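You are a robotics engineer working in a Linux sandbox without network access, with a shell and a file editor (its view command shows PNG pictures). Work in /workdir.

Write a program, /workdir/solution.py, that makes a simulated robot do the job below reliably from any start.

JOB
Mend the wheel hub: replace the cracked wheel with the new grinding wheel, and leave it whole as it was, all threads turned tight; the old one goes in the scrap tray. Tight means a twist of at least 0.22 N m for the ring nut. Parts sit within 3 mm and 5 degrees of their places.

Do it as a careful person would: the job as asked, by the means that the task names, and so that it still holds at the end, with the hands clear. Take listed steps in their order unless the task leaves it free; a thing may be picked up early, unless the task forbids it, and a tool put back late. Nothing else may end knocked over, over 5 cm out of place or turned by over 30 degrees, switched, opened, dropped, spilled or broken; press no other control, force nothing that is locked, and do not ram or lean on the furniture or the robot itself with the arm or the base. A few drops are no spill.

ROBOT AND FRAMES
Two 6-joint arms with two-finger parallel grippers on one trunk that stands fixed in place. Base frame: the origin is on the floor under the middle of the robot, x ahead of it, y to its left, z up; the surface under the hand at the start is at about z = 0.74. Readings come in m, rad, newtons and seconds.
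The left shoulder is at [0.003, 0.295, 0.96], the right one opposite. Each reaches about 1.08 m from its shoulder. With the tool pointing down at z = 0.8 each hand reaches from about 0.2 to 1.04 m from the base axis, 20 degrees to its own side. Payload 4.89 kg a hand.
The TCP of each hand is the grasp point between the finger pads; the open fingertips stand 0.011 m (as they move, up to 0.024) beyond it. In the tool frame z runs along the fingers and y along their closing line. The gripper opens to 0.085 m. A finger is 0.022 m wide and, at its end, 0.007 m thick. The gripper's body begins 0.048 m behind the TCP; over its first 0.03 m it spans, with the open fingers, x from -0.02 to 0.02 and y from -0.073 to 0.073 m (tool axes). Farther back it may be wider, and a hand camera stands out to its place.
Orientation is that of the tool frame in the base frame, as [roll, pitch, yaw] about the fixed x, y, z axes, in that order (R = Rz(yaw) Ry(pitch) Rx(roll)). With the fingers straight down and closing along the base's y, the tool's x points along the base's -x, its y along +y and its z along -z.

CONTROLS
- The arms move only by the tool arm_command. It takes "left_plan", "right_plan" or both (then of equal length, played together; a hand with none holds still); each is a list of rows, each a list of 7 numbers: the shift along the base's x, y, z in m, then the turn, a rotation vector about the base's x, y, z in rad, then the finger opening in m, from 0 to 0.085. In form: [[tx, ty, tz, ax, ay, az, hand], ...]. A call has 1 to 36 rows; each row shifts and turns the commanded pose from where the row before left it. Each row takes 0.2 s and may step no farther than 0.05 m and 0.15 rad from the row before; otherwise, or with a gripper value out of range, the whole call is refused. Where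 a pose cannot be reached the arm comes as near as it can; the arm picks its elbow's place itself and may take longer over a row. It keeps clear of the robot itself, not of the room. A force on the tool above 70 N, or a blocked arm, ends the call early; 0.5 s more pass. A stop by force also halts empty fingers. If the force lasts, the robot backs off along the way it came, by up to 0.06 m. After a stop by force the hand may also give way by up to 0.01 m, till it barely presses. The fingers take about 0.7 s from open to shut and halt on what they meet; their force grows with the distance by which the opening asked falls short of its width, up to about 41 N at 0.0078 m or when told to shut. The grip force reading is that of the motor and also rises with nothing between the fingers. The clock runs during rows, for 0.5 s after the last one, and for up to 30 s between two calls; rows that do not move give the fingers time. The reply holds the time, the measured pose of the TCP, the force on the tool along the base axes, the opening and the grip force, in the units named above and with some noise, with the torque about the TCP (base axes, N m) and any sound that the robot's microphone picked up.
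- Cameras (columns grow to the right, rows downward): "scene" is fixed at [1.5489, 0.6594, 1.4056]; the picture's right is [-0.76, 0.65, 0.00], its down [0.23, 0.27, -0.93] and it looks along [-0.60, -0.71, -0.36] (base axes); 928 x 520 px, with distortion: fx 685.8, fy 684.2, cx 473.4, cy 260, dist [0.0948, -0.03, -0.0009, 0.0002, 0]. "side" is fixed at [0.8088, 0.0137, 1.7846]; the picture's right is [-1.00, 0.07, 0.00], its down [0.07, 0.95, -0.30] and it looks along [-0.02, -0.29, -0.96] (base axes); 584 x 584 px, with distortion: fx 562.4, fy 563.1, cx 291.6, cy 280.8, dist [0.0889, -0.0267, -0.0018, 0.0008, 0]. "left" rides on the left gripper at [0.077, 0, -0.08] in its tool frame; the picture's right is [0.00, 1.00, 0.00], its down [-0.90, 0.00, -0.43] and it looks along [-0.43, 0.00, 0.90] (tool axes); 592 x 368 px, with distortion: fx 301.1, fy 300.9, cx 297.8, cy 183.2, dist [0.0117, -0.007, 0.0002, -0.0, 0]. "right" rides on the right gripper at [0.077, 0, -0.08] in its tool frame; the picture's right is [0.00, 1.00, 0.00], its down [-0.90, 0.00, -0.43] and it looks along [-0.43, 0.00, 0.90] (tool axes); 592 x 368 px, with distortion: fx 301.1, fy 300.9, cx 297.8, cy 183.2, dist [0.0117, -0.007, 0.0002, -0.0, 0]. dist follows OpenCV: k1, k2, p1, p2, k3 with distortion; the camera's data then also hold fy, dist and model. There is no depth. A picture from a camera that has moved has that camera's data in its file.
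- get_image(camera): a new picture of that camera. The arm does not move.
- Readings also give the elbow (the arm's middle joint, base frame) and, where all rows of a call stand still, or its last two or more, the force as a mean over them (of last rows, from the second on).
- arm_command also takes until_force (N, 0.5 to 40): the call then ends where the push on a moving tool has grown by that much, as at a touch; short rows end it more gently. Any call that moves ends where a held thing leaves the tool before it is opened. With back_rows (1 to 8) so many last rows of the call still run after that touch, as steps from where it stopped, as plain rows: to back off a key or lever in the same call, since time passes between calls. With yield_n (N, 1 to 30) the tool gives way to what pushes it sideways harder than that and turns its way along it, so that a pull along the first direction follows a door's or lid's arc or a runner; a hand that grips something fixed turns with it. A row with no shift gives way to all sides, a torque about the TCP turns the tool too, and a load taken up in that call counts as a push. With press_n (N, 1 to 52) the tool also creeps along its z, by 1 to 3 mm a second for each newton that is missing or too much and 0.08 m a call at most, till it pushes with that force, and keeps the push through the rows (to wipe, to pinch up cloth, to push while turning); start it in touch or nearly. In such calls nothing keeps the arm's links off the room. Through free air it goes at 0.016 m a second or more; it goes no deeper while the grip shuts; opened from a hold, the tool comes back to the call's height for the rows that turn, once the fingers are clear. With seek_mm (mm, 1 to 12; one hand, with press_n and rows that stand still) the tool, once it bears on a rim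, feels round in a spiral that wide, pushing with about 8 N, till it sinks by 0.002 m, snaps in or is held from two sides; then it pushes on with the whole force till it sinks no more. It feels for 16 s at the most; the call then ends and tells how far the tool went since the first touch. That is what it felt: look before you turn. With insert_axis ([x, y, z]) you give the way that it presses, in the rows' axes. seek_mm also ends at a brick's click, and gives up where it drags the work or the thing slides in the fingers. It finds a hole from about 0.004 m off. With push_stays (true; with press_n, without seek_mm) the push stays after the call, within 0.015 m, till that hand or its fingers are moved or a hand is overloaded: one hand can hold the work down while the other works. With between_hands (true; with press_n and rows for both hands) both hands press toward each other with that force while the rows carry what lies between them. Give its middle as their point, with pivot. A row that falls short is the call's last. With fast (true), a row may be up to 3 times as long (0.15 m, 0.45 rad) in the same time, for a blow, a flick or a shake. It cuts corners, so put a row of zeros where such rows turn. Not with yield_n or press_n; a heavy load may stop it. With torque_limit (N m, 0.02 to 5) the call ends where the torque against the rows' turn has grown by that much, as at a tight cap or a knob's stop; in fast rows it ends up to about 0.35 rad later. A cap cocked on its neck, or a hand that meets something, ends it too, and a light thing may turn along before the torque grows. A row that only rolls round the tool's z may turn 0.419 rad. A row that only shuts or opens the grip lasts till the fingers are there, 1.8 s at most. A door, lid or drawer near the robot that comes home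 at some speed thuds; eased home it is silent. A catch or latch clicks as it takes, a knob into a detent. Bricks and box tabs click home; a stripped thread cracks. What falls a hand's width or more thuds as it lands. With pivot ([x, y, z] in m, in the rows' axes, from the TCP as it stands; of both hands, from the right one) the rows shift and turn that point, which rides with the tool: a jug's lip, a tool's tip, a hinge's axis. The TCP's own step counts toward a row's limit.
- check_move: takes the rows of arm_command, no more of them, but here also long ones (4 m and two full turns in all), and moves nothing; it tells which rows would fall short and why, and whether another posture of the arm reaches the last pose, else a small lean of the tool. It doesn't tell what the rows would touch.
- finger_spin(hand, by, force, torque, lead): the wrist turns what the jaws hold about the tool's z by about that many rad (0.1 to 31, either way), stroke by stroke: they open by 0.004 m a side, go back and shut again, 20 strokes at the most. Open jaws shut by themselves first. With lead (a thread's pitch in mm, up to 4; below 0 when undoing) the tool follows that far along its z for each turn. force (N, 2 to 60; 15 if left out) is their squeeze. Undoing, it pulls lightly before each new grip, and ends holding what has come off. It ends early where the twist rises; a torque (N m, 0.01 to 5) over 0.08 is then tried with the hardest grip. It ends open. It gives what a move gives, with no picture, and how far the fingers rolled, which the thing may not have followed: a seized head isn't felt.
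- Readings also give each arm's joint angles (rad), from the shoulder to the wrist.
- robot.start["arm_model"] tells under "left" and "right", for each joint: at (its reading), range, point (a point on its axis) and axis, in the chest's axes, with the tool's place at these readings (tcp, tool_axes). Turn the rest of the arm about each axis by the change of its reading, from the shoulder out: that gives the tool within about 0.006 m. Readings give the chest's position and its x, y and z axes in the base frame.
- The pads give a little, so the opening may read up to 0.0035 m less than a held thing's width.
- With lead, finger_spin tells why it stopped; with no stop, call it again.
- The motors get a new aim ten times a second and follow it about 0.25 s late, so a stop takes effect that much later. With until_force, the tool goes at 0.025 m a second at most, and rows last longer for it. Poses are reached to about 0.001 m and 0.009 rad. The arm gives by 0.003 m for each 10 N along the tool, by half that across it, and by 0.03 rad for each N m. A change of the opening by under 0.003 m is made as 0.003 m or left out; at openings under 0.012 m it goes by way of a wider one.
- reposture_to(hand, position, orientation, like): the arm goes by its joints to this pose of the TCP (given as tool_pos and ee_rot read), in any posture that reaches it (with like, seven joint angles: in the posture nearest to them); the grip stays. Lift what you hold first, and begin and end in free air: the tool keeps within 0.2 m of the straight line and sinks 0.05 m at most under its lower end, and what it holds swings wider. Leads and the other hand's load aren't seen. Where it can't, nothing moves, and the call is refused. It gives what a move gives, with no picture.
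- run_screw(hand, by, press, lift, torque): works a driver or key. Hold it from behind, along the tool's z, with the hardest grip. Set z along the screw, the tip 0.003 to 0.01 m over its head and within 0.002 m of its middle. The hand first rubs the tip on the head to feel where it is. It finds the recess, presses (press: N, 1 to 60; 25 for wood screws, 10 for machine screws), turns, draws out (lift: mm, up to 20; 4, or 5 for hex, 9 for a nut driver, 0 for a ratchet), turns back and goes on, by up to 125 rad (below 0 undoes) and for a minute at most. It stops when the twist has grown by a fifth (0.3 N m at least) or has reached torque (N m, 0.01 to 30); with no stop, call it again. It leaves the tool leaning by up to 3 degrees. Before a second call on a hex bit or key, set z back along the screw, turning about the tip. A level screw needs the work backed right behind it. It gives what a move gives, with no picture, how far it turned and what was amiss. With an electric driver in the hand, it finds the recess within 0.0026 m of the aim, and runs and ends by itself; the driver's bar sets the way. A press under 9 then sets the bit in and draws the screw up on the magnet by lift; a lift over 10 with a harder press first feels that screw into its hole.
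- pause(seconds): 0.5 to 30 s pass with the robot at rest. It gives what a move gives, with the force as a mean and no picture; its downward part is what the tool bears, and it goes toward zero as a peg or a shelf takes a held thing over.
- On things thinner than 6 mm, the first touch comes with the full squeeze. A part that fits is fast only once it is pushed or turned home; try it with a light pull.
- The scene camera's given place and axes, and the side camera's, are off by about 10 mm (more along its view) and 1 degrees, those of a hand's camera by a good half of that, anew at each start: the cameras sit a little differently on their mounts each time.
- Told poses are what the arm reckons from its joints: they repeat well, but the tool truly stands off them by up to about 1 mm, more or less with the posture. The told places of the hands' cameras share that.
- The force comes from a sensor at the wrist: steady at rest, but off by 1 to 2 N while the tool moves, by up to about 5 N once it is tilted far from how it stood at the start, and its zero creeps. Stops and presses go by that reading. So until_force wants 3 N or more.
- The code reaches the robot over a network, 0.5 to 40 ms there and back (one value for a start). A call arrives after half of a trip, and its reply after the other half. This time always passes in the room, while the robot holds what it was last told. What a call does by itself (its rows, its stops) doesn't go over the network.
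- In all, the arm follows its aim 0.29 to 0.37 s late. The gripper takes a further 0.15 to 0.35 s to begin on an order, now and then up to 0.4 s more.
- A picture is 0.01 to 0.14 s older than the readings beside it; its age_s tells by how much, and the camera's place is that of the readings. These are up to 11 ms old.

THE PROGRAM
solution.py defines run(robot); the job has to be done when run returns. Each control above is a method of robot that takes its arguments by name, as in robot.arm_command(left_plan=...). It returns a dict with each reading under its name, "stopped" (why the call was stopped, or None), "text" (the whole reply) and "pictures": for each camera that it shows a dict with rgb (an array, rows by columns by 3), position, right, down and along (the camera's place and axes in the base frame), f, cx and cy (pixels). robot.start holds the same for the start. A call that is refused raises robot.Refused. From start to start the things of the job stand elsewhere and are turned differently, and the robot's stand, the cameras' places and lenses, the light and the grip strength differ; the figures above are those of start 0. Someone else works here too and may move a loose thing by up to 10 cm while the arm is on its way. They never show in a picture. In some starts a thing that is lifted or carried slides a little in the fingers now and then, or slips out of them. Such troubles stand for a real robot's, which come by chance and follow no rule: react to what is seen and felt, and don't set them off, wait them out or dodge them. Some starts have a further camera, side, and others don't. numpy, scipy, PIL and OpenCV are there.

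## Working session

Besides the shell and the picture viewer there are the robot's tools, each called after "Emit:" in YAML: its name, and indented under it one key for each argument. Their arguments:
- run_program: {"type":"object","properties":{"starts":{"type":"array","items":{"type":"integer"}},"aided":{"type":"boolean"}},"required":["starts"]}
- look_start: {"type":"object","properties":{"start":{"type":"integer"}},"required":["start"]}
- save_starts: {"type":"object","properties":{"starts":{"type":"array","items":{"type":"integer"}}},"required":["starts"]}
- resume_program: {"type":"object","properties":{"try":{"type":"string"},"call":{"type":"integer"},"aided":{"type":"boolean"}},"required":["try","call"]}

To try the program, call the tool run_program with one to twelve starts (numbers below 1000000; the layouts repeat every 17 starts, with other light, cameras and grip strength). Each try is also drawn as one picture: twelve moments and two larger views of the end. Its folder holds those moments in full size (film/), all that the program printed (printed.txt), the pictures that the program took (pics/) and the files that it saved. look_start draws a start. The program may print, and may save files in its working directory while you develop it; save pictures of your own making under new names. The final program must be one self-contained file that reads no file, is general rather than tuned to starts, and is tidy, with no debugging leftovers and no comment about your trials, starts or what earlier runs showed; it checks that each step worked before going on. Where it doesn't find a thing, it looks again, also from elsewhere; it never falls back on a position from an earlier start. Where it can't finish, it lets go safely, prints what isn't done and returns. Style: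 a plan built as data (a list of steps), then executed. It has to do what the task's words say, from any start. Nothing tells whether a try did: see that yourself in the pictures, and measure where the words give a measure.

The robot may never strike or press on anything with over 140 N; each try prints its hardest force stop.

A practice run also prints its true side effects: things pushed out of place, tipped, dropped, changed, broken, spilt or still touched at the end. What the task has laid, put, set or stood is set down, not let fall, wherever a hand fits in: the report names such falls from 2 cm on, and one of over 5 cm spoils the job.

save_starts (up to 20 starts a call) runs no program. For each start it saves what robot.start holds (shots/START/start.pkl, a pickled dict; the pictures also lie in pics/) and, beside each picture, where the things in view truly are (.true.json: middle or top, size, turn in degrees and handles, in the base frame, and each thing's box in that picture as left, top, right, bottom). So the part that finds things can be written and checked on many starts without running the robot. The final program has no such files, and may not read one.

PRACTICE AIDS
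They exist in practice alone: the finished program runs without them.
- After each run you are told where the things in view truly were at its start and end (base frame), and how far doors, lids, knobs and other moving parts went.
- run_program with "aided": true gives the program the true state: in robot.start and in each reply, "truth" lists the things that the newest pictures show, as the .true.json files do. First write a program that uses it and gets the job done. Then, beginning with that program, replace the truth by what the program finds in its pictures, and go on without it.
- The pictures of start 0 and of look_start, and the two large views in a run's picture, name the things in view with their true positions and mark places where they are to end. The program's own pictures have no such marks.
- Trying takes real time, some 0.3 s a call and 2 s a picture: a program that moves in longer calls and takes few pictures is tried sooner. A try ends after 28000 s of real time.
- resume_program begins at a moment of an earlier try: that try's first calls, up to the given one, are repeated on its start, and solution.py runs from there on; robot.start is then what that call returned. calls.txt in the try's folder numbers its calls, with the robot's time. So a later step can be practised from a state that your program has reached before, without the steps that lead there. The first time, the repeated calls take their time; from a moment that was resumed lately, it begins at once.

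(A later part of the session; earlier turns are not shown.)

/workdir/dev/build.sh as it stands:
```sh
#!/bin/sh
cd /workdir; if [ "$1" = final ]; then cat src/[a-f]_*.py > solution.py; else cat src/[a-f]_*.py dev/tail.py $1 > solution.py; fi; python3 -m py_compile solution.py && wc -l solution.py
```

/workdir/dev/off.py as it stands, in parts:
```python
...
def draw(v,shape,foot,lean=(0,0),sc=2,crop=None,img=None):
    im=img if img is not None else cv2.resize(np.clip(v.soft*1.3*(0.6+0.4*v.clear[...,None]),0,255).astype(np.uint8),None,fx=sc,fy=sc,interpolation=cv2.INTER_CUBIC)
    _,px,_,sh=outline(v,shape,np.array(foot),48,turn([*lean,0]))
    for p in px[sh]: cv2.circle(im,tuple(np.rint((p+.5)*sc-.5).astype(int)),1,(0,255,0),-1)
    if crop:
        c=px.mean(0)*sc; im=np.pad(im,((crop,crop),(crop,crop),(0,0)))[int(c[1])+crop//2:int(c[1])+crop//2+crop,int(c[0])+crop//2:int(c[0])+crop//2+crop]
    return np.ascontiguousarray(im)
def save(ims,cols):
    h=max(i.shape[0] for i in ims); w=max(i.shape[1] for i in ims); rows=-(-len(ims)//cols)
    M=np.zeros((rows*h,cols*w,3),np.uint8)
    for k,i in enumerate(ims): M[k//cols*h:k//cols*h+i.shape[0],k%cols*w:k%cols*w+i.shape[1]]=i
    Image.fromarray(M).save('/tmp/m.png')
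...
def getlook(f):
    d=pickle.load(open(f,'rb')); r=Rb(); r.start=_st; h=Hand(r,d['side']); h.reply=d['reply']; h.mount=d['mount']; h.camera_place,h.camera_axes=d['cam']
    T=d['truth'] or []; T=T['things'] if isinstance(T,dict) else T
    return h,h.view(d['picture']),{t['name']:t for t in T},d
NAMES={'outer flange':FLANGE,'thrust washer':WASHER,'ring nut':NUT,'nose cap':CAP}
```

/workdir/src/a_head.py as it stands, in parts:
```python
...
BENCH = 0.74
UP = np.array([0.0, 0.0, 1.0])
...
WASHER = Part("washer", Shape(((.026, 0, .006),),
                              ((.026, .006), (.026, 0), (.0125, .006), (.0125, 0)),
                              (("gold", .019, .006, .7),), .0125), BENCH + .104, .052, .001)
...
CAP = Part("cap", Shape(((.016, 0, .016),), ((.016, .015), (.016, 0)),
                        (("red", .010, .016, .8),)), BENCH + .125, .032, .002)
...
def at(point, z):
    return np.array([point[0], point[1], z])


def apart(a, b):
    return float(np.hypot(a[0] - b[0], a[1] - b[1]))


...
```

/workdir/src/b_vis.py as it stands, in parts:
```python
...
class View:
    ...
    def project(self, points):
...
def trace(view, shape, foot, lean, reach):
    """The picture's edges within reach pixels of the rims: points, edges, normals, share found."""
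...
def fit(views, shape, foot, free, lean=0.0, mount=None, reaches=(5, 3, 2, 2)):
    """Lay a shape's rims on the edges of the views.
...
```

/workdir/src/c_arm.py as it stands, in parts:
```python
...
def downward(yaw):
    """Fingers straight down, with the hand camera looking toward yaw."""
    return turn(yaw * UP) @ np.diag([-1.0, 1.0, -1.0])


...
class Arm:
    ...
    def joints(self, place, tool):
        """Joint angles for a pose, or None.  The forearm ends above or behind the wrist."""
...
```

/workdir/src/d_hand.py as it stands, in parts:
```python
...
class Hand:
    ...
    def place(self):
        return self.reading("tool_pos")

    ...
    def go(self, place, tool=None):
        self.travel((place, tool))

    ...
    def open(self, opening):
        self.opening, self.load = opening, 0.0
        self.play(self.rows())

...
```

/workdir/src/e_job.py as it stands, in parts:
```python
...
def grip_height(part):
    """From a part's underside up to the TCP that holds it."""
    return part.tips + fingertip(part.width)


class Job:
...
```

```bash
cd /workdir && awk '/== fetch the new/,/== put the flange/' runs/022_start6/log.txt | sed 's/{.press_n.: 8, .insert_axis.: \[0, 0, -1\],//; s/the commanded pose is now the measured one//; s/the right tool went since the first touch//' | cut -c1-300 | grep -v "search\|fit"
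```

```text
== fetch the new wheel
301.8 open<fetch_new_wheel<g             p=[ 0.5078 -0.3173  0.9298] F=[-1.1, 0.1, -1.1] Tz=0.03 w=0.0356   
  WAY reach the new wheel -34.0 (8,) 0.013
305.7 travel<go<fetch_new_wheel          p=[ 0.8842 -0.2294  0.9609] F=[-2.7, 0.5, -2.5] Tz=0.24 w=0.0356   
LOOK 10 fetch_new_wheel
   T grinding  [1.04, -0.33, 0.807] t0; outer fla [0.302, -0.285, 0.75] t0; thrust wa [0.38, -0.42, 0.743] t0; ring nut [0.379, -0.332, 0.747] t0; nose cap [0.381, -0.244, 0.748] t0; cracked w [0.566, -0.347, 0.751] t0; scrap tra [0.55, -0.34, 0.752] t0
307.6 travel<go<fetch_new_wheel          p=[ 0.9454 -0.2687  0.9007] F=[-2.5, 0.8, -3.1] Tz=0.17 w=0.0356   
LOOK 11 fetch_new_wheel
   T grinding  [1.04, -0.33, 0.807] t0; outer fla [0.302, -0.285, 0.75] t0; thrust wa [0.38, -0.42, 0.743] t0; ring nut [0.379, -0.332, 0.747] t0; nose cap [0.381, -0.244, 0.748] t0; cracked w [0.566, -0.347, 0.751] t0; scrap tra [0.55, -0.34, 0.752] t0
309.3 travel<go<settle                   p=[ 0.9444 -0.2682  0.9003] F=[-2.5, 0.7, -3.0] Tz=0.21 w=0.0356   
310.4 travel<go<settle                   p=[ 0.9444 -0.2683  0.9003] F=[-2.5, 0.7, -3.1] Tz=0.19 w=0.0356   
311.6 travel<go<settle                   p=[ 0.9449 -0.2689  0.9004] F=[-2.4, 0.9, -3.0] Tz=0.17 w=0.0356   
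315.7 feel<<genexpr><fetch_new_wheel     p=[ 0.945  -0.2691  0.8187] F=[-2.6, 0.8, -2.3] Tz=0.21 w=0.0356  {'until_force': 8} 
317.4 feel<<genexpr><fetch_new_wheel     p=[ 0.9624 -0.2795  0.8159] F=[-2.8, 0.6, -2.6] Tz=0.23 w=0.0356  {'until_force': 8} 
319.2 feel<<genexpr><fetch_new_wheel     p=[ 0.9795 -0.291   0.8125] F=[-2.6, 1.1, -3.0] Tz=0.16 w=0.0356  {'until_force': 8} 
320.5 open<fetch_new_wheel<g             p=[ 0.9793 -0.291   0.8122] F=[-3.2, 1.2, -4.6] Tz=0.17 w=0.0216   
322.7 fetch_new_wheel<g<run              p=[ 0.9805 -0.2912  0.8197] F=[-2.2, -0.1, -3.7] Tz=0.21 w=0.014   
323.6 open<grasp<fetch_new_wheel         p=[ 0.9805 -0.2912  0.8198] F=[-2.2, 0.4, -3.8] Tz=0.15 w=0.014   
325.4 feel<feel_to<lift_wheel            p=[ 0.9799 -0.2915  0.8421] F=[-2.7, 0.8, -8.4] Tz=0.18 w=0.014  {'until_force': 15} 
327.3 travel<go<fetch_new_wheel          p=[ 0.9261 -0.2562  0.9208] F=[-2.4, 0.4, -8.2] Tz=0.19 w=0.014   
== put the new wheel on
330.3 travel<go<mount_new_wheel          p=[ 0.7507 -0.2891  0.9263] F=[-2.4, 1.4, -7.9] Tz=0.2 w=0.014   
331.4 travel<go<settle                   p=[ 0.7506 -0.2898  0.9023] F=[-2.9, 1.5, -7.9] Tz=0.26 w=0.014   
332.6 travel<go<settle                   p=[ 0.7507 -0.2885  0.9023] F=[-2.8, 1.2, -7.6] Tz=0.27 w=0.014   
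333.7 travel<go<settle                   p=[ 0.7505 -0.2887  0.9022] F=[-2.4, 0.9, -7.9] Tz=0.25 w=0.014   
337.0 feel<feel_to<lower_onto_spindle    p=[ 0.7504 -0.289   0.8699] F=[-3.4, 1.7, -8.0] Tz=0.27 w=0.014 STOP {'until_force': 4} 
347.5 press<lower_onto_spindle<mount_new_wheel p=[ 0.7494 -0.2844  0.8256] F=[-2.0, 1.1, -4.1] Tz=0.37 w=0.014 STOP  'seek_mm': 4} [': [-0.0009, 0.0045, -0.0226]', 'stopped in row 3 (right hand): it sank and bears again, or is held from two sides; ']
348.6 feel<feel_to<lower_onto_spindle    p=[ 0.7494 -0.2844  0.8256] F=[-1.8, 1.6, -4.6] Tz=0.35 w=0.014 STOP {'until_force': 4} 
354.9 press<lower_onto_spindle<mount_new_wheel p=[ 0.7487 -0.2851  0.8255] F=[-1.4, 1.2, -5.0] Tz=0.11 w=0.014 STOP  'seek_mm': 6} [': [-0.0007, -0.0006, -0.0003]', 'stopped in row 3 (right hand): it sank and bears again, or is held from two sides; ']
356.0 feel<feel_to<lower_onto_spindle    p=[ 0.7485 -0.2854  0.8255] F=[-1.8, 1.4, -5.5] Tz=0.25 w=0.014 STOP {'until_force': 4} 
373.3 press<lower_onto_spindle<mount_new_wheel p=[ 0.7435 -0.2899  0.825 ] F=[-17.7, -3.3, 5.0] Tz=-0.49 w=0.014   'seek_mm': 9} [': [-0.0045, -0.0047, -0.0008]']
374.4 feel<feel_to<lower_onto_spindle    p=[ 0.7439 -0.2895  0.8249] F=[-2.3, 2.4, -2.2] Tz=0.15 w=0.014 STOP {'until_force': 4} 
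386.4 press<lower_onto_spindle<mount_new_wheel p=[ 0.7432 -0.2898  0.8254] F=[-1.8, 0.9, -5.5] Tz=0.01 w=0.014 STOP  'seek_mm': 12} [': [-0.0007, -0.0003, 0.0004]', 'stopped in row 3 (right hand): it sank and bears again, or is held from two sides; ']
390.4 feel<feel_to<lift_wheel            p=[ 0.743  -0.2903  0.9014] F=[-2.5, 1.7, -9.1] Tz=0.1 w=0.014  {'until_force': 15} 
392.1 travel<go<settle                   p=[ 0.7509 -0.2896  0.9021] F=[-3.2, 1.4, -7.8] Tz=0.32 w=0.014   
393.2 travel<go<settle                   p=[ 0.7502 -0.2892  0.9021] F=[-2.6, 1.1, -7.7] Tz=0.27 w=0.014   
394.4 travel<go<settle                   p=[ 0.7508 -0.2887  0.9019] F=[-2.4, 1.2, -7.8] Tz=0.23 w=0.014   
397.5 feel<feel_to<lower_onto_spindle    p=[ 0.7511 -0.289   0.8722] F=[-3.2, 1.1, -4.8] Tz=0.3 w=0.014 STOP {'until_force': 4} 
409.5 press<lower_onto_spindle<mount_new_wheel p=[ 0.7487 -0.2838  0.827 ] F=[-3.7, 0.6, -0.5] Tz=0.14 w=0.014   'seek_mm': 4} [': [-0.0021, 0.005, -0.0448]']
410.5 feel<feel_to<lower_onto_spindle    p=[ 0.749  -0.2835  0.8267] F=[-2.2, 1.7, -3.3] Tz=0.18 w=0.014 STOP {'until_force': 4} 
417.9 press<lower_onto_spindle<mount_new_wheel p=[ 0.7478 -0.2846  0.8263] F=[-1.7, 0.8, -5.5] Tz=0.18 w=0.014 STOP  'seek_mm': 6} [': [-0.0012, -0.0008, -0.0004]', 'stopped in row 3 (right hand): it sank and bears again, or is held from two sides; ']
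419.0 feel<feel_to<lower_onto_spindle    p=[ 0.7478 -0.2846  0.8262] F=[-1.6, 2.0, -5.6] Tz=0.23 w=0.014 STOP {'until_force': 4} 
436.3 press<lower_onto_spindle<mount_new_wheel p=[ 0.7441 -0.2879  0.8245] F=[9.6, -4.0, -1.7] Tz=0.39 w=0.014   'seek_mm': 9} [': [-0.0037, -0.0034, -0.0017]']
437.4 feel<feel_to<lower_onto_spindle    p=[ 0.744  -0.288   0.8242] F=[-1.0, 2.1, -6.3] Tz=0.17 w=0.014 STOP {'until_force': 4} 
454.7 press<lower_onto_spindle<mount_new_wheel p=[ 0.7415 -0.2909  0.8218] F=[-14.7, 1.9, 1.8] Tz=-0.27 w=0.014   'seek_mm': 12} [': [-0.0028, -0.0029, -0.002]']
457.3 open<mount_new_wheel<g             p=[ 0.7414 -0.2909  0.822 ] F=[-2.5, 1.1, -3.4] Tz=0.15 w=0.0297   
460.4 feel<mount_new_wheel<g             p=[ 0.7389 -0.2752  0.8193] F=[-2.8, 0.9, -2.1] Tz=0.28 w=0.0297  {'until_force': 8} 
462.1 feel<mount_new_wheel<g             p=[ 0.7225 -0.2602  0.8237] F=[-2.0, 0.5, -1.6] Tz=0.2 w=0.0297  {'until_force': 8} 
463.7 travel<go<mount_new_wheel          p=[ 0.7225 -0.2602  0.9429] F=[-2.1, 0.4, -2.2] Tz=0.22 w=0.0297   
466.3 travel<change_posture<mount_new_wheel p=[ 0.7004 -0.3422  1.0499] F=[-1.3, 0.7, -4.3] Tz=-0.06 w=0.0297   
473.6 travel<hop<push_home               p=[ 0.7998 -0.3391  0.9119] F=[0.2, -0.2, 0.8] Tz=0.0 w=0.0297   
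475.0 open<push_home<mount_new_wheel     p=[ 0.7997 -0.3391  0.912 ] F=[-0.4, 0.2, 0.7] Tz=0.0 w=0.0496   
479.5 feel<feel_to<push_home             p=[ 0.7997 -0.3393  0.845 ] F=[0.4, 0.0, 1.8] Tz=0.0 w=0.0496 STOP {'until_force': 4} 
== put the flange on
```

```bash
cd /workdir && for s in 4 8 15 11; do echo "#### $s"; awk '/== put the washer/,/== start the nut/' runs/022_start$s/log.txt | sed 's/{.press_n.: 8, .insert_axis.: \[0, 0, -1\],//; s/the commanded pose is now the measured one//; s/the right tool went since the first touch//; s/.stops so far: 1, the hardest at 70 N.//' | awk '/in_hand/{f=1} f' | sed 's/T .*\(thrust wa[^;]*\);.*/\1/' | cut -c1-230 ; done
```

```text
#### 4
LOOK 19 in_hand
   thrust wa [0.801, -0.24, 0.897] t0
   fit [array([ 0.8028, -0.2393,  0.8925]), array([0., 0.]), array([0., 0., 0., 0., 0., 0.]), np.float64(0.6021)]
443.2 travel<go<settle                   p=[ 0.7977 -0.2401  0.9174] F=[-0.5, 0.9, -0.7] Tz=-0.01 w=0.052   
444.2 travel<go<settle                   p=[ 0.7966 -0.2397  0.9168] F=[-0.2, 0.6, -1.1] Tz=0.0 w=0.052   
445.3 travel<go<settle                   p=[ 0.7967 -0.2395  0.9163] F=[-0.3, 0.3, -0.8] Tz=-0.01 w=0.052   
448.6 feel<feel_to<lower_onto_spindle    p=[ 0.7983 -0.2398  0.885 ] F=[0.1, 0.7, -1.5] Tz=0.0 w=0.052 STOP {'until_force': 4} 
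456.1 press<lower_onto_spindle<bring_to_spindle p=[ 0.7996 -0.2394  0.8663] F=[-1.3, 0.0, 0.7] Tz=-0.01 w=0.052 STOP  'seek_mm': 4} [': [0.0015, 0.0006, -0.0001]', 'stopped in row 3 (right hand): it sank and bears again, or is hel
457.4 open<refit<g                       p=[ 0.7996 -0.2394  0.8663] F=[-0.9, 0.8, -0.4] Tz=-0.01 w=0.07   
458.6 travel<go<hop                      p=[ 0.8004 -0.2395  0.912 ] F=[-1.2, 0.5, -0.2] Tz=-0.01 w=0.07   
460.1 open<push_home<refit               p=[ 0.8004 -0.2395  0.912 ] F=[-0.7, 0.7, -0.3] Tz=0.0 w=0.0309   
463.0 feel<feel_to<push_home             p=[ 0.8005 -0.2393  0.8735] F=[-0.8, 0.5, 1.0] Tz=0.01 w=0.0309 STOP {'until_force': 4} 
== start the nut
#### 8
LOOK 20 in_hand
   thrust wa [0.85, -0.29, 0.897] t0
   fit [array([ 0.8519, -0.2899,  0.893 ]), array([0., 0.]), array([0., 0., 0., 0., 0., 0.]), np.float64(0.6032)]
468.9 travel<go<settle                   p=[ 0.8491 -0.2897  0.9175] F=[0.2, -0.1, -1.2] Tz=0.01 w=0.0519   []
470.0 travel<go<settle                   p=[ 0.8475 -0.2898  0.9161] F=[-0.1, -0.1, -1.4] Tz=0.01 w=0.0519   []
471.0 travel<go<settle                   p=[ 0.8484 -0.2906  0.917 ] F=[-0.3, 0.2, -1.5] Tz=0.02 w=0.0519   []
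474.5 feel<feel_to<lower_onto_spindle    p=[ 0.8491 -0.2902  0.8808] F=[0.7, 0.1, -1.6] Tz=0.01 w=0.0519 STOP {'until_force': 4} []
480.4 press<lower_onto_spindle<bring_to_spindle p=[ 0.8507 -0.2898  0.866 ] F=[-0.8, -0.9, 0.1] Tz=0.02 w=0.0519 STOP  'seek_mm': 4} [': [0.0016, 0.0006, -0.0003]', , 'stopped in row 3 (right hand): it sank and bears again, or is 
481.7 open<refit<g                       p=[ 0.8507 -0.2899  0.866 ] F=[0.5, 0.2, -0.3] Tz=0.03 w=0.0698   []
482.9 travel<go<hop                      p=[ 0.8505 -0.2896  0.9115] F=[0.1, 0.2, -1.2] Tz=0.01 w=0.0698   []
484.4 open<push_home<refit               p=[ 0.8505 -0.2896  0.9114] F=[0.1, 0.1, -1.1] Tz=0.0 w=0.0308   []
487.4 feel<feel_to<push_home             p=[ 0.8508 -0.2895  0.8735] F=[0.0, 0.1, 0.5] Tz=0.04 w=0.0308 STOP {'until_force': 4} []
== start the nut
#### 15
LOOK 15 in_hand
   thrust wa [0.805, 0.253, 0.897] t0
   fit [array([0.8063, 0.2541, 0.8929]), array([0., 0.]), array([0., 0., 0., 0., 0., 0.]), np.float64(0.644)]
422.0 travel<go<settle                   p=[0.8057 0.254  0.9173] F=[-0.5, -0.8, -1.2] Tz=0.0 w=0.0522   
423.0 travel<go<settle                   p=[0.8066 0.2539 0.9166] F=[-0.5, -0.4, -1.0] Tz=0.0 w=0.0522   
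424.1 travel<go<settle                   p=[0.8053 0.2531 0.9167] F=[-0.5, -0.2, -1.2] Tz=0.0 w=0.0522   
427.3 feel<feel_to<lower_onto_spindle    p=[0.8061 0.2538 0.8855] F=[0.1, -0.2, -1.1] Tz=0.0 w=0.0522 STOP {'until_force': 4} 
445.8 press<lower_onto_spindle<bring_to_spindle p=[0.8057 0.2537 0.8655] F=[8.9, 13.9, 5.1] Tz=-0.04 w=0.0522   'seek_mm': 4} ['the left tool went since the first touch: [-0.0002, -0.0004, -0.0009]']
447.9 open<refit<g                       p=[0.8058 0.2537 0.8655] F=[-0.1, 0.1, -0.7] Tz=-0.01 w=0.0699   
449.1 travel<go<hop                      p=[0.8022 0.2477 0.9081] F=[-0.5, 0.0, -0.7] Tz=0.0 w=0.0699   
450.2 travel<go<hop                      p=[0.8061 0.2539 0.9118] F=[-0.3, -0.3, -0.6] Tz=-0.01 w=0.0699   
451.7 open<push_home<refit               p=[0.8061 0.2539 0.9118] F=[-0.4, -0.4, -0.9] Tz=0.0 w=0.0307   
454.7 feel<feel_to<push_home             p=[0.8061 0.2539 0.8731] F=[-0.1, 0.2, 0.8] Tz=0.02 w=0.0311 STOP {'until_force': 4} 
== start the nut
#### 11
LOOK 15 in_hand
   thrust wa [0.85, -0.289, 0.897] t1
   fit [array([ 0.8522, -0.2899,  0.8921]), array([0., 0.]), array([0., 0., 0., 0., 0., 0.]), np.float64(0.5474)]
411.3 travel<go<settle                   p=[ 0.8481 -0.2895  0.9169] F=[0.4, 0.3, -1.1] Tz=-0.02 w=0.052   
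412.4 travel<go<settle                   p=[ 0.8469 -0.2896  0.9168] F=[0.7, 0.1, -1.1] Tz=-0.01 w=0.052   
415.4 feel<feel_to<lower_onto_spindle    p=[ 0.8473 -0.2896  0.8863] F=[1.7, -0.1, 0.3] Tz=0.02 w=0.052 STOP {'until_force': 4} 
419.4 press<lower_onto_spindle<bring_to_spindle p=[ 0.8499 -0.2894  0.866 ] F=[0.5, 0.1, 1.5] Tz=0.02 w=0.052 STOP  'seek_mm': 4} [': [0.0015, 0.0003, -0.0177]', 'stopped in row 3 (right hand): it sank and bears again, or is held 
420.7 open<refit<g                       p=[ 0.8499 -0.2894  0.866 ] F=[0.8, 0.3, 0.4] Tz=0.01 w=0.0699   
421.9 travel<go<hop                      p=[ 0.8504 -0.2902  0.9117] F=[0.6, 0.4, -0.2] Tz=-0.01 w=0.0699   
423.3 open<push_home<refit               p=[ 0.8504 -0.2901  0.9117] F=[0.6, 0.2, -0.2] Tz=-0.02 w=0.0307   
426.3 feel<feel_to<push_home             p=[ 0.8506 -0.2902  0.8734] F=[0.9, 0.3, 1.3] Tz=0.0 w=0.0307 STOP {'until_force': 4} 
== start the nut
```

```bash
cd /workdir/dev && cat t6.py && cat > t8.py <<'E'
from off import *
ims=[]
for s in (4,11):
  for f in sorted(glob.glob(f'/workdir/runs/022_start{s}/look*.pkl')):
    h,v,T,d=getlook(f)
    if d['who']!='in_hand': continue
    part=min(NAMES.values(),key=lambda p:abs(p.width-d['load']))
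    if part not in (WASHER,CAP): continue
    held=h.place-grip_height(part)*UP
    ims.append(draw(v,part.shape,held,sc=4,crop=640))
rm=os.system('rm -f /tmp/m.png'); save(ims,2)
E
python3 t8.py
```

```text
from off import *
ims=[]
for f in sorted(sum([glob.glob(f'/workdir/runs/{r}*/look*.pkl') for r in sys.argv[1:]],[])):
    h,v,T,d=getlook(f)
    if d['who'] not in('bring_to_spindle','in_hand'): continue
    n=max((n for n in NAMES if n in T),key=lambda n:T[n]['centre'][2]); p=NAMES[n]
    exp=h.place-UP*grip_height(p); tru=np.array(T[n]['centre'])-UP*p.shape.height/2-exp
    x=h.tool[:,0]
    G=np.array([exp+a*x-b*UP for a in np.arange(-.008,.0081,.0005) for b in np.arange(-.003,.0141,.0005)])
    sc=edge_match(v,p.shape,G)*colour_match(v,p.shape,G); g=G[sc.argmax()]
    f1,_,_,sh=fit([v],p.shape,g,(.002,.002,.002),reaches=(3,2,2))
    print(f[14:17],f[-6:-4],p.name,'truth',(tru*1e3).round(1),T[n].get('tilt'),'grid',((g-exp)*1e3).round(1),sc.max().round(2),'fit',((f1-exp)*1e3).round(1),round(sh,2))
    ims.append(draw(v,p.shape,f1,crop=400))
save(ims[:8],4)
```

View /tmp/m.png

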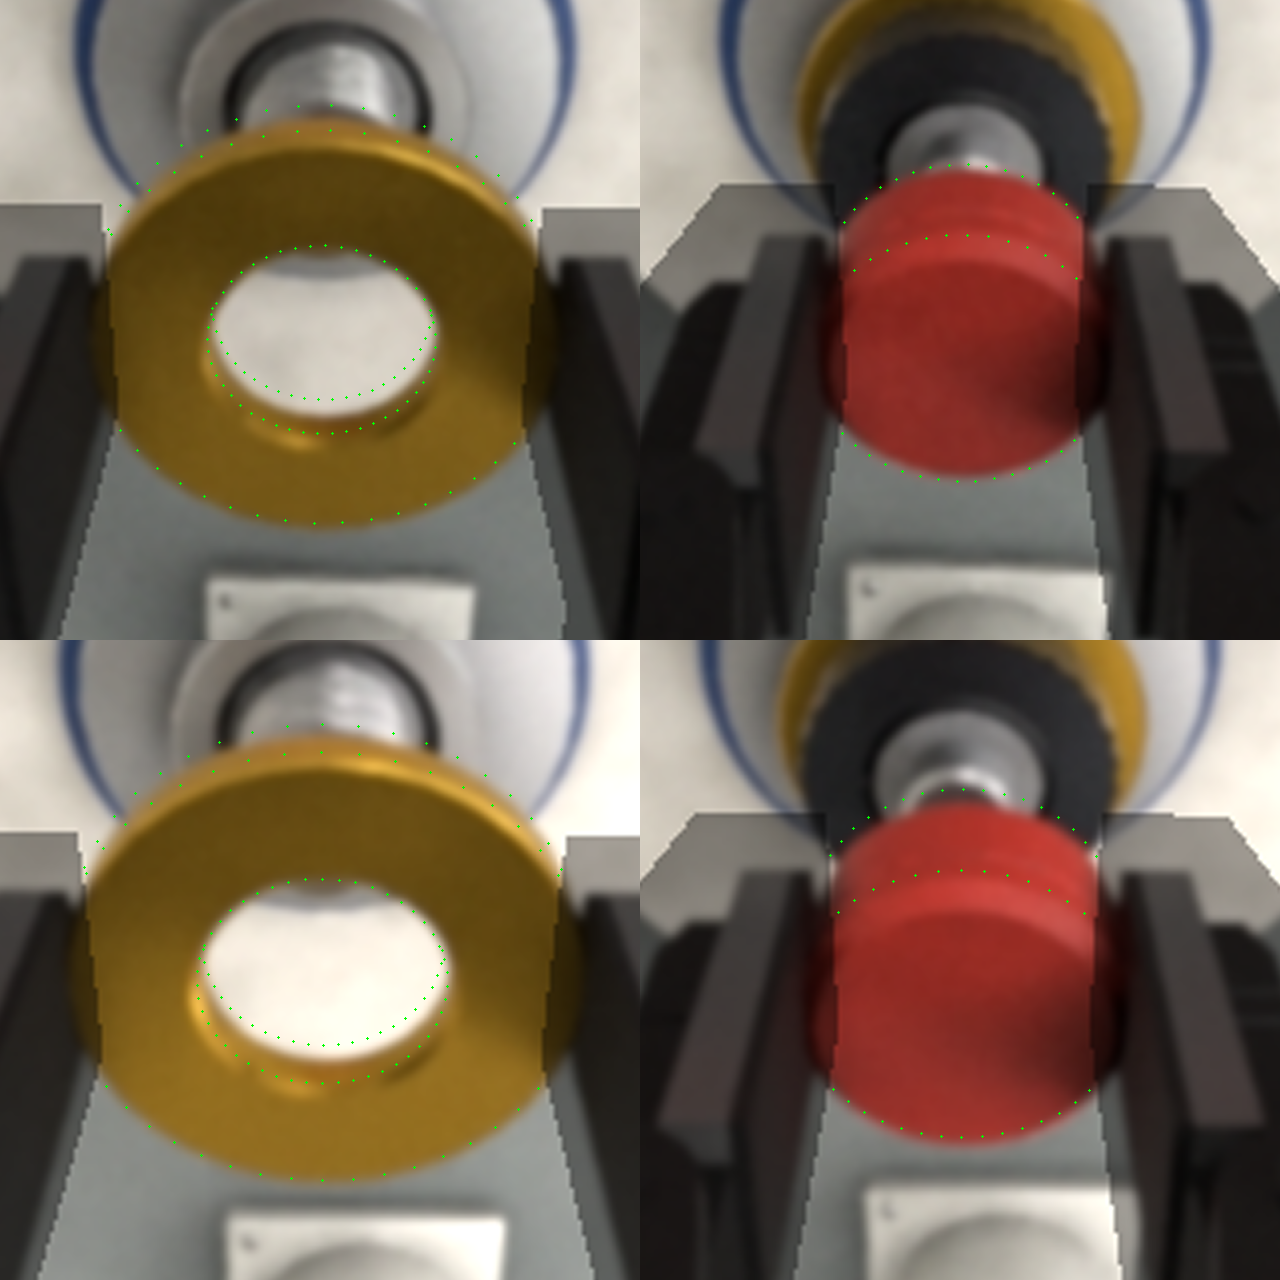

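```bash
cd /workdir/dev && cat > t9.py <<'E'
from off import *
import dataclasses
data={p.name:[] for p in NAMES.values()}
for f in sorted(glob.glob('/workdir/runs/02[012]_*/look*.pkl')):
    h,v,T,d=getlook(f)
    if d['who']=='in_hand':
        n=max((n for n in NAMES if n in T),key=lambda n:T[n]['centre'][2]); p=NAMES[n]
        exp=h.place-UP*grip_height(p); tru=np.array(T[n]['centre'])-UP*p.shape.height/2
        if np.linalg.norm(tru-exp)<.0022: data[p.name].append((v,exp,'hand'))
    elif d['who']=='locate' and h.place[2]<.87:
        for n,p in NAMES.items():
            if n in T and apart(T[n]['centre'],h.place)<.005: data[p.name].append((v,at(T[n]['centre'],BENCH),'bench'))
pickle.dump(data,open('/tmp/parts.pkl','wb'))
for name,L in data.items():
    p=[p for p in NAMES.values() if p.name==name][0]; shape=p.shape
    print(name,len(L),sum(k=='hand' for *_,k in L))
    rims=[list(r) for r in shape.rims]
    if name=='washer': rims=[[.025,.006],[.026,.001],[.013,.005],[.013,.001]]
    if name=='cap': rims=[[.0145,.016],[.016,.0145],[.016,0.0005]]
    for it in range(3):
        sh=dataclasses.replace(shape,rims=tuple(map(tuple,rims)))
        feet=[fit([v],sh,f,(.002,.002,0),reaches=(3,2))[0] for v,f,_ in L]
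        for i,(r,z) in enumerate(rims):
            one=dataclasses.replace(shape,rims=((r,z),))
            tr=[trace(v,one,f,np.eye(3),3) for (v,*_),f in zip(L,feet)]
            def res(x):
                return np.r_[np.concatenate([((v.project(f+P*[1+x[0]/r,1+x[0]/r,1]+x[1]*UP)-E)*N).sum(1) for (v,*_),f,(P,E,N,_) in zip(L,feet,tr)]),x*3000]
            x=least_squares(res,[0,0],loss='cauchy',f_scale=.7,x_scale=.001).x
            rims[i]=[round(r+x[0],4),round(z+x[1],4)]
            if it==2: print('   ',rims[i],'share',np.mean([t[3] for t in tr]).round(2))
E
python3 t9.py
```

```text
flange 29 14
    [np.float64(0.0375), np.float64(0.0065)] share 0.93
    [np.float64(0.0377), np.float64(-0.0018)] share 0.28
    [np.float64(0.0215), np.float64(0.0197)] share 0.89
    [np.float64(0.0163), np.float64(0.0195)] share 0.91
    [np.float64(0.0163), np.float64(0.0006)] share 0.0
washer 30 13
    [np.float64(0.0256), np.float64(0.006)] share 0.98
    [np.float64(0.0254), np.float64(-0.0004)] share 0.0
    [np.float64(0.0127), np.float64(0.0048)] share 0.91
    [np.float64(0.013), np.float64(0.001)] share 0.0
nut 27 13
    [np.float64(0.0207), np.float64(0.0139)] share 0.94
    [np.float64(0.0207), np.float64(0.0005)] share 0.94
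    [np.float64(0.0126), np.float64(0.014)] share 0.9
    [np.float64(0.0123), np.float64(0.0017)] share 0.0
cap 27 13
    [np.float64(0.0144), np.float64(0.0169)] share 0.8
    [np.float64(0.0161), np.float64(0.0142)] share 0.87
    [np.float64(0.0158), np.float64(0.0001)] share 0.94
```

```bash
cd /workdir && grep -n " 32[0-9]\.\| 33[0-9]\." runs/022_start6/calls.txt; cat > dev/x_look.py <<'E'

def run(robot):
    for cam in ('right','scene'):
        r=robot.get_image(camera=cam); print(r['truth'] if cam=='scene' else '')
    print({k:v for k,v in robot.start.items() if k.startswith('right')})
E
dev/build.sh dev/x_look.py
```

```text
153:153 320.5 s arm_command
154:154 322.7 s arm_command
155:155 323.6 s arm_command
156:156 325.4 s arm_command
157:157 327.3 s arm_command
158:158 330.3 s arm_command
159:159 331.4 s arm_command
160:160 332.6 s arm_command
161:161 333.7 s arm_command
162:162 337.0 s arm_command
1377 solution.py
```

Emit:
resume_program:
  try: "022_start6"
  call: 161
  aided: true

```text
start 6: the program ran to its end; ended at 334 s after 2 calls; force stops 0; side effects: hub wheel is still touched; picture: runs/024_start6/film.png
truly, at the start (base frame, m): grinding wheel middle [1.04, -0.33, 0.807], turned -180.0 degrees; outer flange middle [0.8, -0.34, 0.834], turned -180.0 degrees; thrust washer middle [0.8, -0.34, 0.847], turned -180.0 degrees; ring nut middle [0.8, -0.34, 0.857], turned -180.0 degrees; nose cap middle [0.8, -0.34, 0.873], turned -180.0 degrees; cracked wheel middle [0.8, -0.34, 0.817], turned -180.0 degrees; hub tray top [0.55, -0.34, 0.744], turned -180.0 degrees; scrap tray middle [0.55, -0.34, 0.752], turned -180.0 degrees
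truly, at the end (base frame, m): grinding wheel middle [0.803, -0.343, 0.901], turned 166.0 degrees; outer flange middle [0.302, -0.285, 0.75], turned 176.0 degrees; thrust washer middle [0.38, -0.42, 0.743], turned 180.0 degrees; ring nut middle [0.379, -0.332, 0.747], turned 106.0 degrees; nose cap middle [0.381, -0.244, 0.748], turned 180.0 degrees; cracked wheel middle [0.566, -0.347, 0.751], turned -163.0 degrees; hub tray top [0.55, -0.34, 0.744], turned -180.0 degrees; scrap tray middle [0.55, -0.34, 0.752], turned -180.0 degrees; leaflet middle [0.863, -0.591, 0.873], turned -173.0 degrees

[{'name': 'grinding wheel', 'centre': [0.803, -0.343, 0.901], 'size': [0.15, 0.15, 0.014], 'yaw': 166.0, 'tilt': 1, 'foot_top_z': [0.893, 0.91]}, {'name': 'outer flange', 'centre': [0.302, -0.285, 0.75], 'size': [0.075, 0.075, 0.02], 'yaw': 176.0, 'tilt': 0, 'foot_top_z': [0.74, 0.76]}, {'name': 'thrust washer', 'centre': [0.38, -0.42, 0.743], 'size': [0.052, 0.052, 0.006], 'yaw': 180.0, 'tilt': 0, 'foot_top_z': [0.74, 0.746]}, {'name': 'ring nut', 'centre': [0.379, -0.332, 0.747], 'size': [0.042, 0.042, 0.014], 'yaw': 106.0, 'tilt': 0, 'foot_top_z': [0.74, 0.754]}, {'name': 'nose cap', 'centre': [0.381, -0.244, 0.748], 'size': [0.032, 0.032, 0.016], 'yaw': 180.0, 'tilt': 0, 'foot_top_z': [0.74, 0.756]}, {'name': 'cracked wheel', 'centre': [0.566, -0.347, 0.751], 'size': [0.15, 0.15, 0.014], 'yaw': -163.0, 'tilt': 0, 'foot_top_z': [0.744, 0.758]}, {'name': 'hub tray', 'top': [0.55, -0.34, 0.744], 'size': [0.204, 0.204], 'yaw': -180.0}, {'name': 'scrap tray', 'centre': [0.55, -0.34, 0.752], 'size': [0.21, 0.21, 0.025], 'yaw': -180.0, 'tilt': 0, 'foot_top_z': [0.74, 0.765]}, {'name': 'leaflet', 'centre': [0.863, -0.591, 0.873], 'size': [0.42, 0.193, 0.265], 'yaw': -173.0, 'tilt':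 0, 'foot_top_z': [0.74, 1.005]}]
{'right_tool_pos': [0.7507, -0.2887, 0.9021], 'right_ee_rot': [1.573, 0.002, 0.773], 'right_contact_force': [-2.4, 0.9, -7.9], 'right_torque': [-0.09, -0.05, 0.25], 'right_width': 0.014, 'right_grasp_force': 40.8, 'right_joint angles': [0.305, 0.773, 0.0, 1.527, 0.726, -2.672, -1.569], 'right_elbow': [0.3409, -0.3241, 1.264], "right joints allow a turn about the tool's z of": [4.538, -1.396]}
```

```bash
cd /workdir && ls runs/024_start6/pics; rm -f /tmp/m.png; python3 -c "
from PIL import Image;import glob
f=sorted(glob.glob('runs/024_start6/pics/*right.png'))[-1];Image.open(f).resize((1184,736),Image.BICUBIC).save('/tmp/m.png')"
```

```text
198_right.json
198_right.png
199_scene.json
199_scene.png
```

View /tmp/m.png

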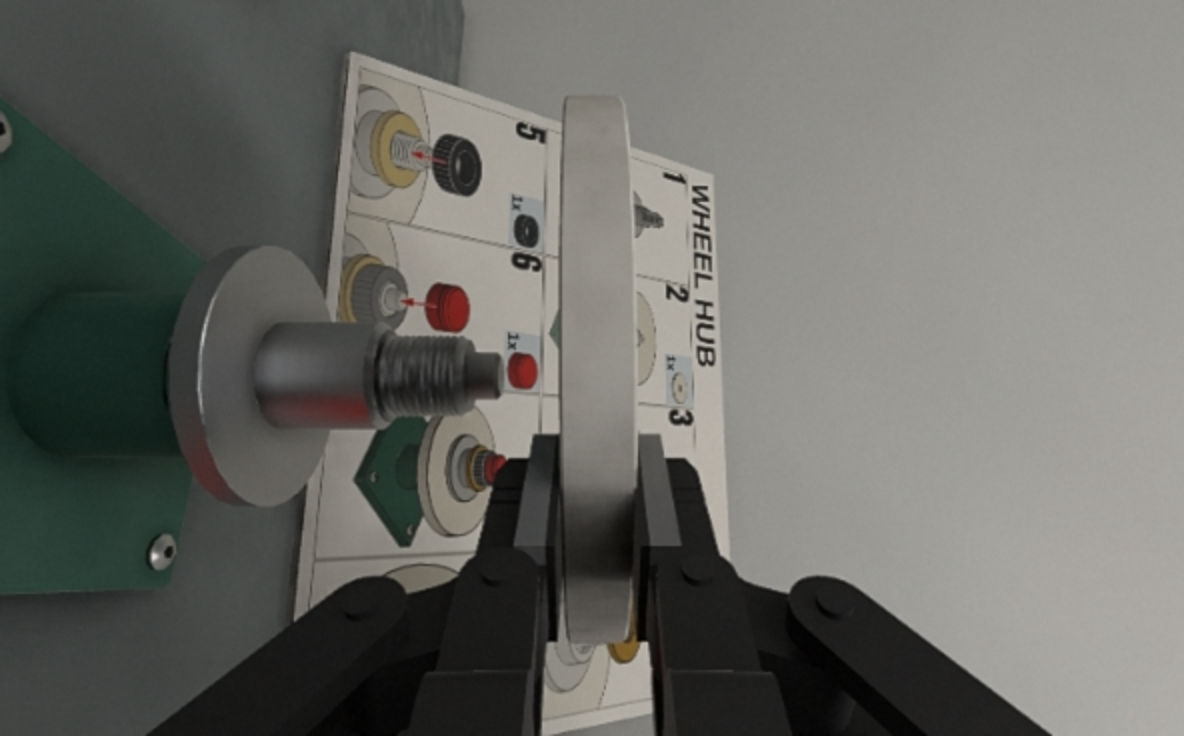

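```bash
cd /workdir && for d in 021_start1 022_start4 022_start6 022_start12; do echo "## $d"; grep -v "search\|  fit" runs/$d/log.txt | grep -B3 -A7 "left the tool" | sed 's/; cracked w.*//; s/the commanded pose is now the measured one//' | cut -c1-250; done
```

```text
## 021_start1
201.5 travel<go<settle                   p=[ 0.8505 -0.2398  0.8665] F=[-0.6, 0.1, 0.7] Tz=0.04 w=0.0699   
202.6 travel<go<settle                   p=[ 0.8502 -0.2396  0.8654] F=[-0.6, -0.1, 0.5] Tz=0.06 w=0.0699   
204.9 open<grasp<take_from_hub           p=[ 0.8502 -0.2393  0.8654] F=[-0.3, -0.1, 0.3] Tz=0.06 w=0.0521   
206.5 feel<feel_to<lift_off              p=[ 0.8501 -0.2395  0.8914] F=[-0.5, -0.4, 0.1] Tz=0.02 w=0.0248 STOP {'until_force': 10} ['stopped in row 6 (right hand): the held thing left the tool; ']
208.4 open<locate<pick_up                p=[ 0.8502 -0.2397  0.8916] F=[-0.3, -0.1, -0.2] Tz=0.02 w=0.0853   
209.4 travel<go<hop                      p=[ 0.8502 -0.2397  0.9163] F=[-0.4, 0.3, -0.1] Tz=0.03 w=0.0853   
LOOK 7 locate
   T grinding  [1.09, -0.23, 0.807] t0; outer fla [0.85, -0.24, 0.834] t0; thrust wa [0.85, -0.24, 0.847] t0; ring nut [0.431, -0.23, 0.747] t0; nose cap [0.434, -0.142, 0.748] t0
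211.1 travel<go<hop                      p=[ 0.8504 -0.2386  1.0005] F=[-0.5, 0.0, -0.3] Tz=0.06 w=0.0853   
LOOK 8 locate
   T grinding  [1.09, -0.23, 0.807] t0; outer fla [0.85, -0.24, 0.834] t0; thrust wa [0.85, -0.24, 0.847] t0; ring nut [0.431, -0.23, 0.747] t0; nose cap [0.434, -0.142, 0.748] t0
## 022_start4
## 022_start6
## 022_start12
```

```bash
cd /workdir && for d in 022_start4 022_start6 022_start12; do echo "## $d"; grep -v "search\|  fit" runs/$d/log.txt | awk '{a[NR]=$0} /open<locate<pick_up/{ if (a[NR-1] !~ /^==/ && a[NR-1] !~ /open<grasp/ && a[NR-1] !~ /settle/) {for(i=NR-4;i<=NR;i++) print a[i]; n=4; next}} n>0{print; n--}' | sed 's/; cracked w.*//; s/the commanded pose is now the measured one//' | cut -c1-250; done; awk '/== unscrew/,/== take the washer/' runs/022_start12/log.txt | grep -v "search\|  fit" | tail -32 | sed 's/; cracked w.*//' | cut -c1-200 | head -22
```

```text
## 022_start4
403.2 travel<go<hop                      p=[ 0.38   -0.322   0.7998] F=[-0.3, 0.5, 0.4] Tz=0.02 w=0.0704   
405.5 feel<reach_down<pick_up            p=[ 0.3804 -0.3222  0.7615] F=[-0.5, 0.8, 0.3] Tz=0.0 w=0.0704  {'until_force': 8} 
407.6 open<grasp<pick_up                 p=[ 0.3803 -0.3221  0.7616] F=[-1.0, 1.0, 0.2] Tz=0.01 w=0.052   
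410.3 travel<carry<bring_to_spindle      p=[ 0.4301 -0.3123  0.8106] F=[-0.5, 0.5, 0.3] Tz=-0.01 w=0.0   
412.4 open<locate<pick_up                p=[ 0.4301 -0.3124  0.8106] F=[-0.4, 0.9, -0.2] Tz=0.0 w=0.0853   
413.7 travel<go<hop                      p=[ 0.43   -0.3124  0.8605] F=[-0.5, 0.7, -0.2] Tz=-0.02 w=0.0853   
LOOK 15 locate
   T grinding  [0.8, -0.24, 0.817] t0; outer fla [0.8, -0.24, 0.834] t0; thrust wa [0.38, -0.321, 0.743] t0; ring nut [0.375, -0.23, 0.747] t0; nose cap [0.381, -0.142, 0.748] t0
415.4 travel<go<hop                      p=[ 0.4294 -0.3125  0.9994] F=[-1.0, 1.1, -0.6] Tz=0.0 w=0.0853   
## 022_start6
530.5 travel<go<settle                   p=[ 0.3796 -0.4195  0.7622] F=[0.0, 0.2, 1.0] Tz=0.02 w=0.0703   
531.6 travel<go<settle                   p=[ 0.3791 -0.42    0.7615] F=[0.3, 0.3, 0.8] Tz=0.01 w=0.0703   
533.9 open<grasp<pick_up                 p=[ 0.3791 -0.42    0.7616] F=[0.8, 0.4, 0.8] Tz=0.0 w=0.0521   
536.8 travel<carry<bring_to_spindle      p=[ 0.4354 -0.4087  0.8106] F=[-0.1, 0.1, 0.7] Tz=0.01 w=0.0   
538.7 open<locate<pick_up                p=[ 0.4354 -0.4087  0.8106] F=[-0.2, 0.3, 0.7] Tz=0.02 w=0.0851   
540.1 travel<go<hop                      p=[ 0.4354 -0.4086  0.8602] F=[0.2, 0.1, 0.5] Tz=0.0 w=0.0851   
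LOOK 15 locate
   T grinding  [0.8, -0.34, 0.817] t0; outer fla [0.8, -0.34, 0.834] t0; thrust wa [0.38, -0.415, 0.743] t0; ring nut [0.379, -0.332, 0.747] t0; nose cap [0.381, -0.244, 0.748] t0
541.9 travel<go<hop                      p=[ 0.4349 -0.4088  0.9997] F=[0.6, 0.2, 0.6] Tz=-0.02 w=0.0851   
## 022_start12
168.7 feel<feel_to<nut_is_caught         p=[ 0.801 -0.29   0.892] F=[0.3, -0.3, -0.9] Tz=-0.01 w=0.0409  {'until_force': 6} 
170.6 feel<feel_to<lift_off              p=[ 0.8008 -0.2905  0.9198] F=[0.4, -0.4, -1.1] Tz=-0.02 w=0.0409  {'until_force': 8} 
172.9 unscrew<with_part<remove_nut       p=[ 0.8009 -0.2905  0.9201] F=[0.7, -0.5, -1.0] Tz=0.0 w=0.0409   
179.7 travel<carry<set_aside             p=[ 0.3818 -0.278   0.7854] F=[0.4, -0.6, 0.6] Tz=0.02 w=0.0   
181.6 open<locate<pick_up                p=[ 0.3818 -0.278   0.7854] F=[0.2, -0.6, 0.3] Tz=0.02 w=0.0851   
182.9 travel<go<hop                      p=[ 0.382  -0.278   0.8603] F=[0.4, -0.3, -0.1] Tz=-0.01 w=0.0851   
LOOK 7 locate
   T grinding  [1.04, -0.28, 0.807] t0; outer fla [0.8, -0.29, 0.834] t0; thrust wa [0.8, -0.29, 0.847] t0; ring nut [0.391, -0.278, 0.747] t0; nose cap [0.381, -0.19, 0.748] t0
186.4 travel<hop<confirm                 p=[ 0.3918 -0.278   0.8603] F=[0.5, -0.1, 0.6] Tz=0.01 w=0.0851   
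146.3 travel<go<settle                   p=[ 0.7999 -0.2902  0.8827] F=[0.2, 0.0, 0.2] Tz=0.01 w=0.0561   
148.4 open<regrip_nut<unscrew            p=[ 0.7999 -0.2903  0.8827] F=[0.3, -0.2, 0.5] Tz=0.01 w=0.0419   
152.2 unscrew<with_part<remove_nut       p=[ 0.8001 -0.2899  0.8844] F=[-1.7, 1.6, 0.7] Tz=-0.05 w=0.0419   
153.6 feel<feel_to<nut_is_caught         p=[ 0.8001 -0.2899  0.8844] F=[0.3, 0.3, -0.8] Tz=0.03 w=0.0419 STOP {'until_force': 6} 
157.9 regrip_nut<unscrew<with_part       p=[ 0.8006 -0.2907  0.8847] F=[0.4, -0.5, 0.1] Tz=0.0 w=0.0561   
159.0 travel<go<settle                   p=[ 0.8006 -0.2907  0.8848] F=[0.4, -0.4, -0.1] Tz=0.0 w=0.0561   
160.2 travel<go<settle                   p=[ 0.8007 -0.2893  0.8857] F=[0.4, -0.8, 0.2] Tz=-0.01 w=0.0561   
161.2 travel<go<settle                   p=[ 0.8012 -0.2898  0.8847] F=[0.0, -0.4, -0.1] Tz=0.0 w=0.0561   
163.4 open<regrip_nut<unscrew            p=[ 0.8012 -0.2898  0.8848] F=[0.5, -0.2, 0.3] Tz=0.0 w=0.0409   
167.2 unscrew<with_part<remove_nut       p=[ 0.8008 -0.29    0.886 ] F=[0.9, -0.2, 0.0] Tz=0.0 w=0.0409   
168.7 feel<feel_to<nut_is_caught         p=[ 0.801 -0.29   0.892] F=[0.3, -0.3, -0.9] Tz=-0.01 w=0.0409  {'until_force': 6} 
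170.6 feel<feel_to<lift_off              p=[ 0.8008 -0.2905  0.9198] F=[0.4, -0.4, -1.1] Tz=-0.02 w=0.0409  {'until_force': 8} 
172.9 unscrew<with_part<remove_nut       p=[ 0.8009 -0.2905  0.9201] F=[0.7, -0.5, -1.0] Tz=0.0 w=0.0409   
179.7 travel<carry<set_aside             p=[ 0.3818 -0.278   0.7854] F=[0.4, -0.6, 0.6] Tz=0.02 w=0.0   
181.6 open<locate<pick_up                p=[ 0.3818 -0.278   0.7854] F=[0.2, -0.6, 0.3] Tz=0.02 w=0.0851   
182.9 travel<go<hop                      p=[ 0.382  -0.278   0.8603] F=[0.4, -0.3, -0.1] Tz=-0.01 w=0.0851   
LOOK 7 locate
   T grinding  [1.04, -0.28, 0.807] t0; outer fla [0.8, -0.29, 0.834] t0; thrust wa [0.8, -0.29, 0.847] t0; ring nut [0.391, -0.278, 0.747] t0; nose cap [0.381, -0.19, 0.748] t0
186.4 travel<hop<confirm                 p=[ 0.3918 -0.278   0.8603] F=[0.5, -0.1, 0.6] Tz=0.01 w=0.0851   
LOOK 8 confirm
   T grinding  [1.04, -0.28, 0.807] t0; outer fla [0.8, -0.29, 0.834] t0; thrust wa [0.8, -0.29, 0.847] t0; ring nut [0.391, -0.278, 0.747] t0; nose cap [0.381, -0.19, 0.748] t0
189.5 travel<go<hop                      p=[ 0.392  -0.2771  0.8602] F=[1.1, -0.6, 0.2] Tz=-0.01 w=0.0851   
```

```bash
cd /workdir && cat > dev/x_body.py <<'E'

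def run(robot):
    job=Job(robot); h=job.hand=job.hands[1]
    h.go(np.array([.45,-.3,.95]),downward(0))
    def chk(poses):
        rows=[];p,t=h.place,h.tool
        for q,u in poses:
            rows+=h.rows(q-p,Rotation.from_matrix(u@t.T).as_rotvec()); p,t=q,u
        return robot.check_move(right_plan=rows)['text']
    ys=np.arange(-.52,-.03,.06)
    print('y',ys.round(2))
    for yaw in (0,1.57,-1.57,2.6):
      print('yaw',yaw)
      for x in (.20,.24,.28,.31,.34,.37):
        out=''
        for y in ys:
            t=chk([(np.array([.45,y,.86]),downward(yaw)),(np.array([x,y,.86]),downward(yaw)),(np.array([x,y,.755]),downward(yaw))])
            out+=' .' if 'every row' in t else ' B' if 'row 2' in t and 'body' in t else ' b' if 'body' in t else ' x'
            if yaw==0 and x==.28 and abs(y+.34)<.01: keep=t
        print(x,out,[None if j is None else j[[1,3,4]].round(2) for j in [h.arm.joints(np.array([x,-.34,.755]),downward(yaw))]])
    print(keep)
E
dev/build.sh dev/x_body.py
```

```text
1393 solution.py
```

Emit:
run_program:
  starts: [12]
  aided: true

```text
start 12: the program ran to its end; ended at 9 s after 217 calls; force stops 0; side effects: none; picture: runs/025_start12/film.png
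truly, at the start (base frame, m): grinding wheel middle [1.04, -0.28, 0.807], turned -180.0 degrees; outer flange middle [0.8, -0.29, 0.834], turned -180.0 degrees; thrust washer middle [0.8, -0.29, 0.847], turned -180.0 degrees; ring nut middle [0.8, -0.29, 0.857], turned 180.0 degrees; nose cap middle [0.8, -0.29, 0.873], turned -180.0 degrees; cracked wheel middle [0.8, -0.29, 0.817], turned 180.0 degrees; hub tray top [0.55, -0.29, 0.744], turned -180.0 degrees; scrap tray middle [0.55, -0.29, 0.752], turned -180.0 degrees
truly, at the end (base frame, m): grinding wheel middle [1.04, -0.28, 0.807], turned -180.0 degrees; outer flange middle [0.8, -0.29, 0.834], turned -180.0 degrees; thrust washer middle [0.8, -0.29, 0.847], turned -180.0 degrees; ring nut middle [0.8, -0.29, 0.857], turned 180.0 degrees; nose cap middle [0.8, -0.29, 0.873], turned -180.0 degrees; cracked wheel middle [0.8, -0.29, 0.817], turned 180.0 degrees; hub tray top [0.55, -0.29, 0.744], turned -180.0 degrees; scrap tray middle [0.55, -0.29, 0.752], turned -180.0 degrees
y [-0.52 -0.46 -0.4  -0.34 -0.28 -0.22 -0.16 -0.1  -0.04]
yaw 0
0.2  B B B B B b . . x [None]
0.24  B B B B b b . . x [None]
0.28  b b b b b . . . x [None]
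0.31  b b b b . . . . x [array([0.12, 2.83, 2.95])]
0.34  . . . . . . . . x [array([0.17, 2.75, 2.92])]
0.37  . . . . . . . . x [array([0.21, 2.67, 2.88])]
yaw 1.57
0.2  B B B B B b b b x [None]
0.24  B B B B b b . . x [None]
0.28  b b b b b . . . x [None]
0.31  b b b b . . . . x [array([0.12, 2.83, 2.95])]
0.34  . . . . . . . . x [array([0.17, 2.75, 2.92])]
0.37  . . . . . . . . x [array([0.21, 2.67, 2.88])]
yaw -1.57
0.2  B B B B B b b b x [None]
0.24  B B B B b b . . x [None]
0.28  b b b b b . . . x [None]
0.31  b b b b . . . . x [array([0.12, 2.83, 2.95])]
0.34  . . . . . . . . x [array([0.17, 2.75, 2.92])]
0.37  . . . . . . . . x [array([0.21, 2.67, 2.88])]
yaw 2.6
0.2  x x x B B b b b x [None]
0.24  x x x B b b . . x [None]
0.28  x x x b b . . . x [None]
0.31  x x b b . . . . x [array([0.12, 2.83, 2.95])]
0.34  x x . . . . . . x [array([0.17, 2.75, 2.92])]
0.37  x x . . . . . . x [array([0.21, 2.67, 2.88])]
right hand would fall short: row 3 (row 3: the arm would meet the robot's body; short by 0.086 m and 0.0 rad; another posture of the arm reaches the last pose)
```

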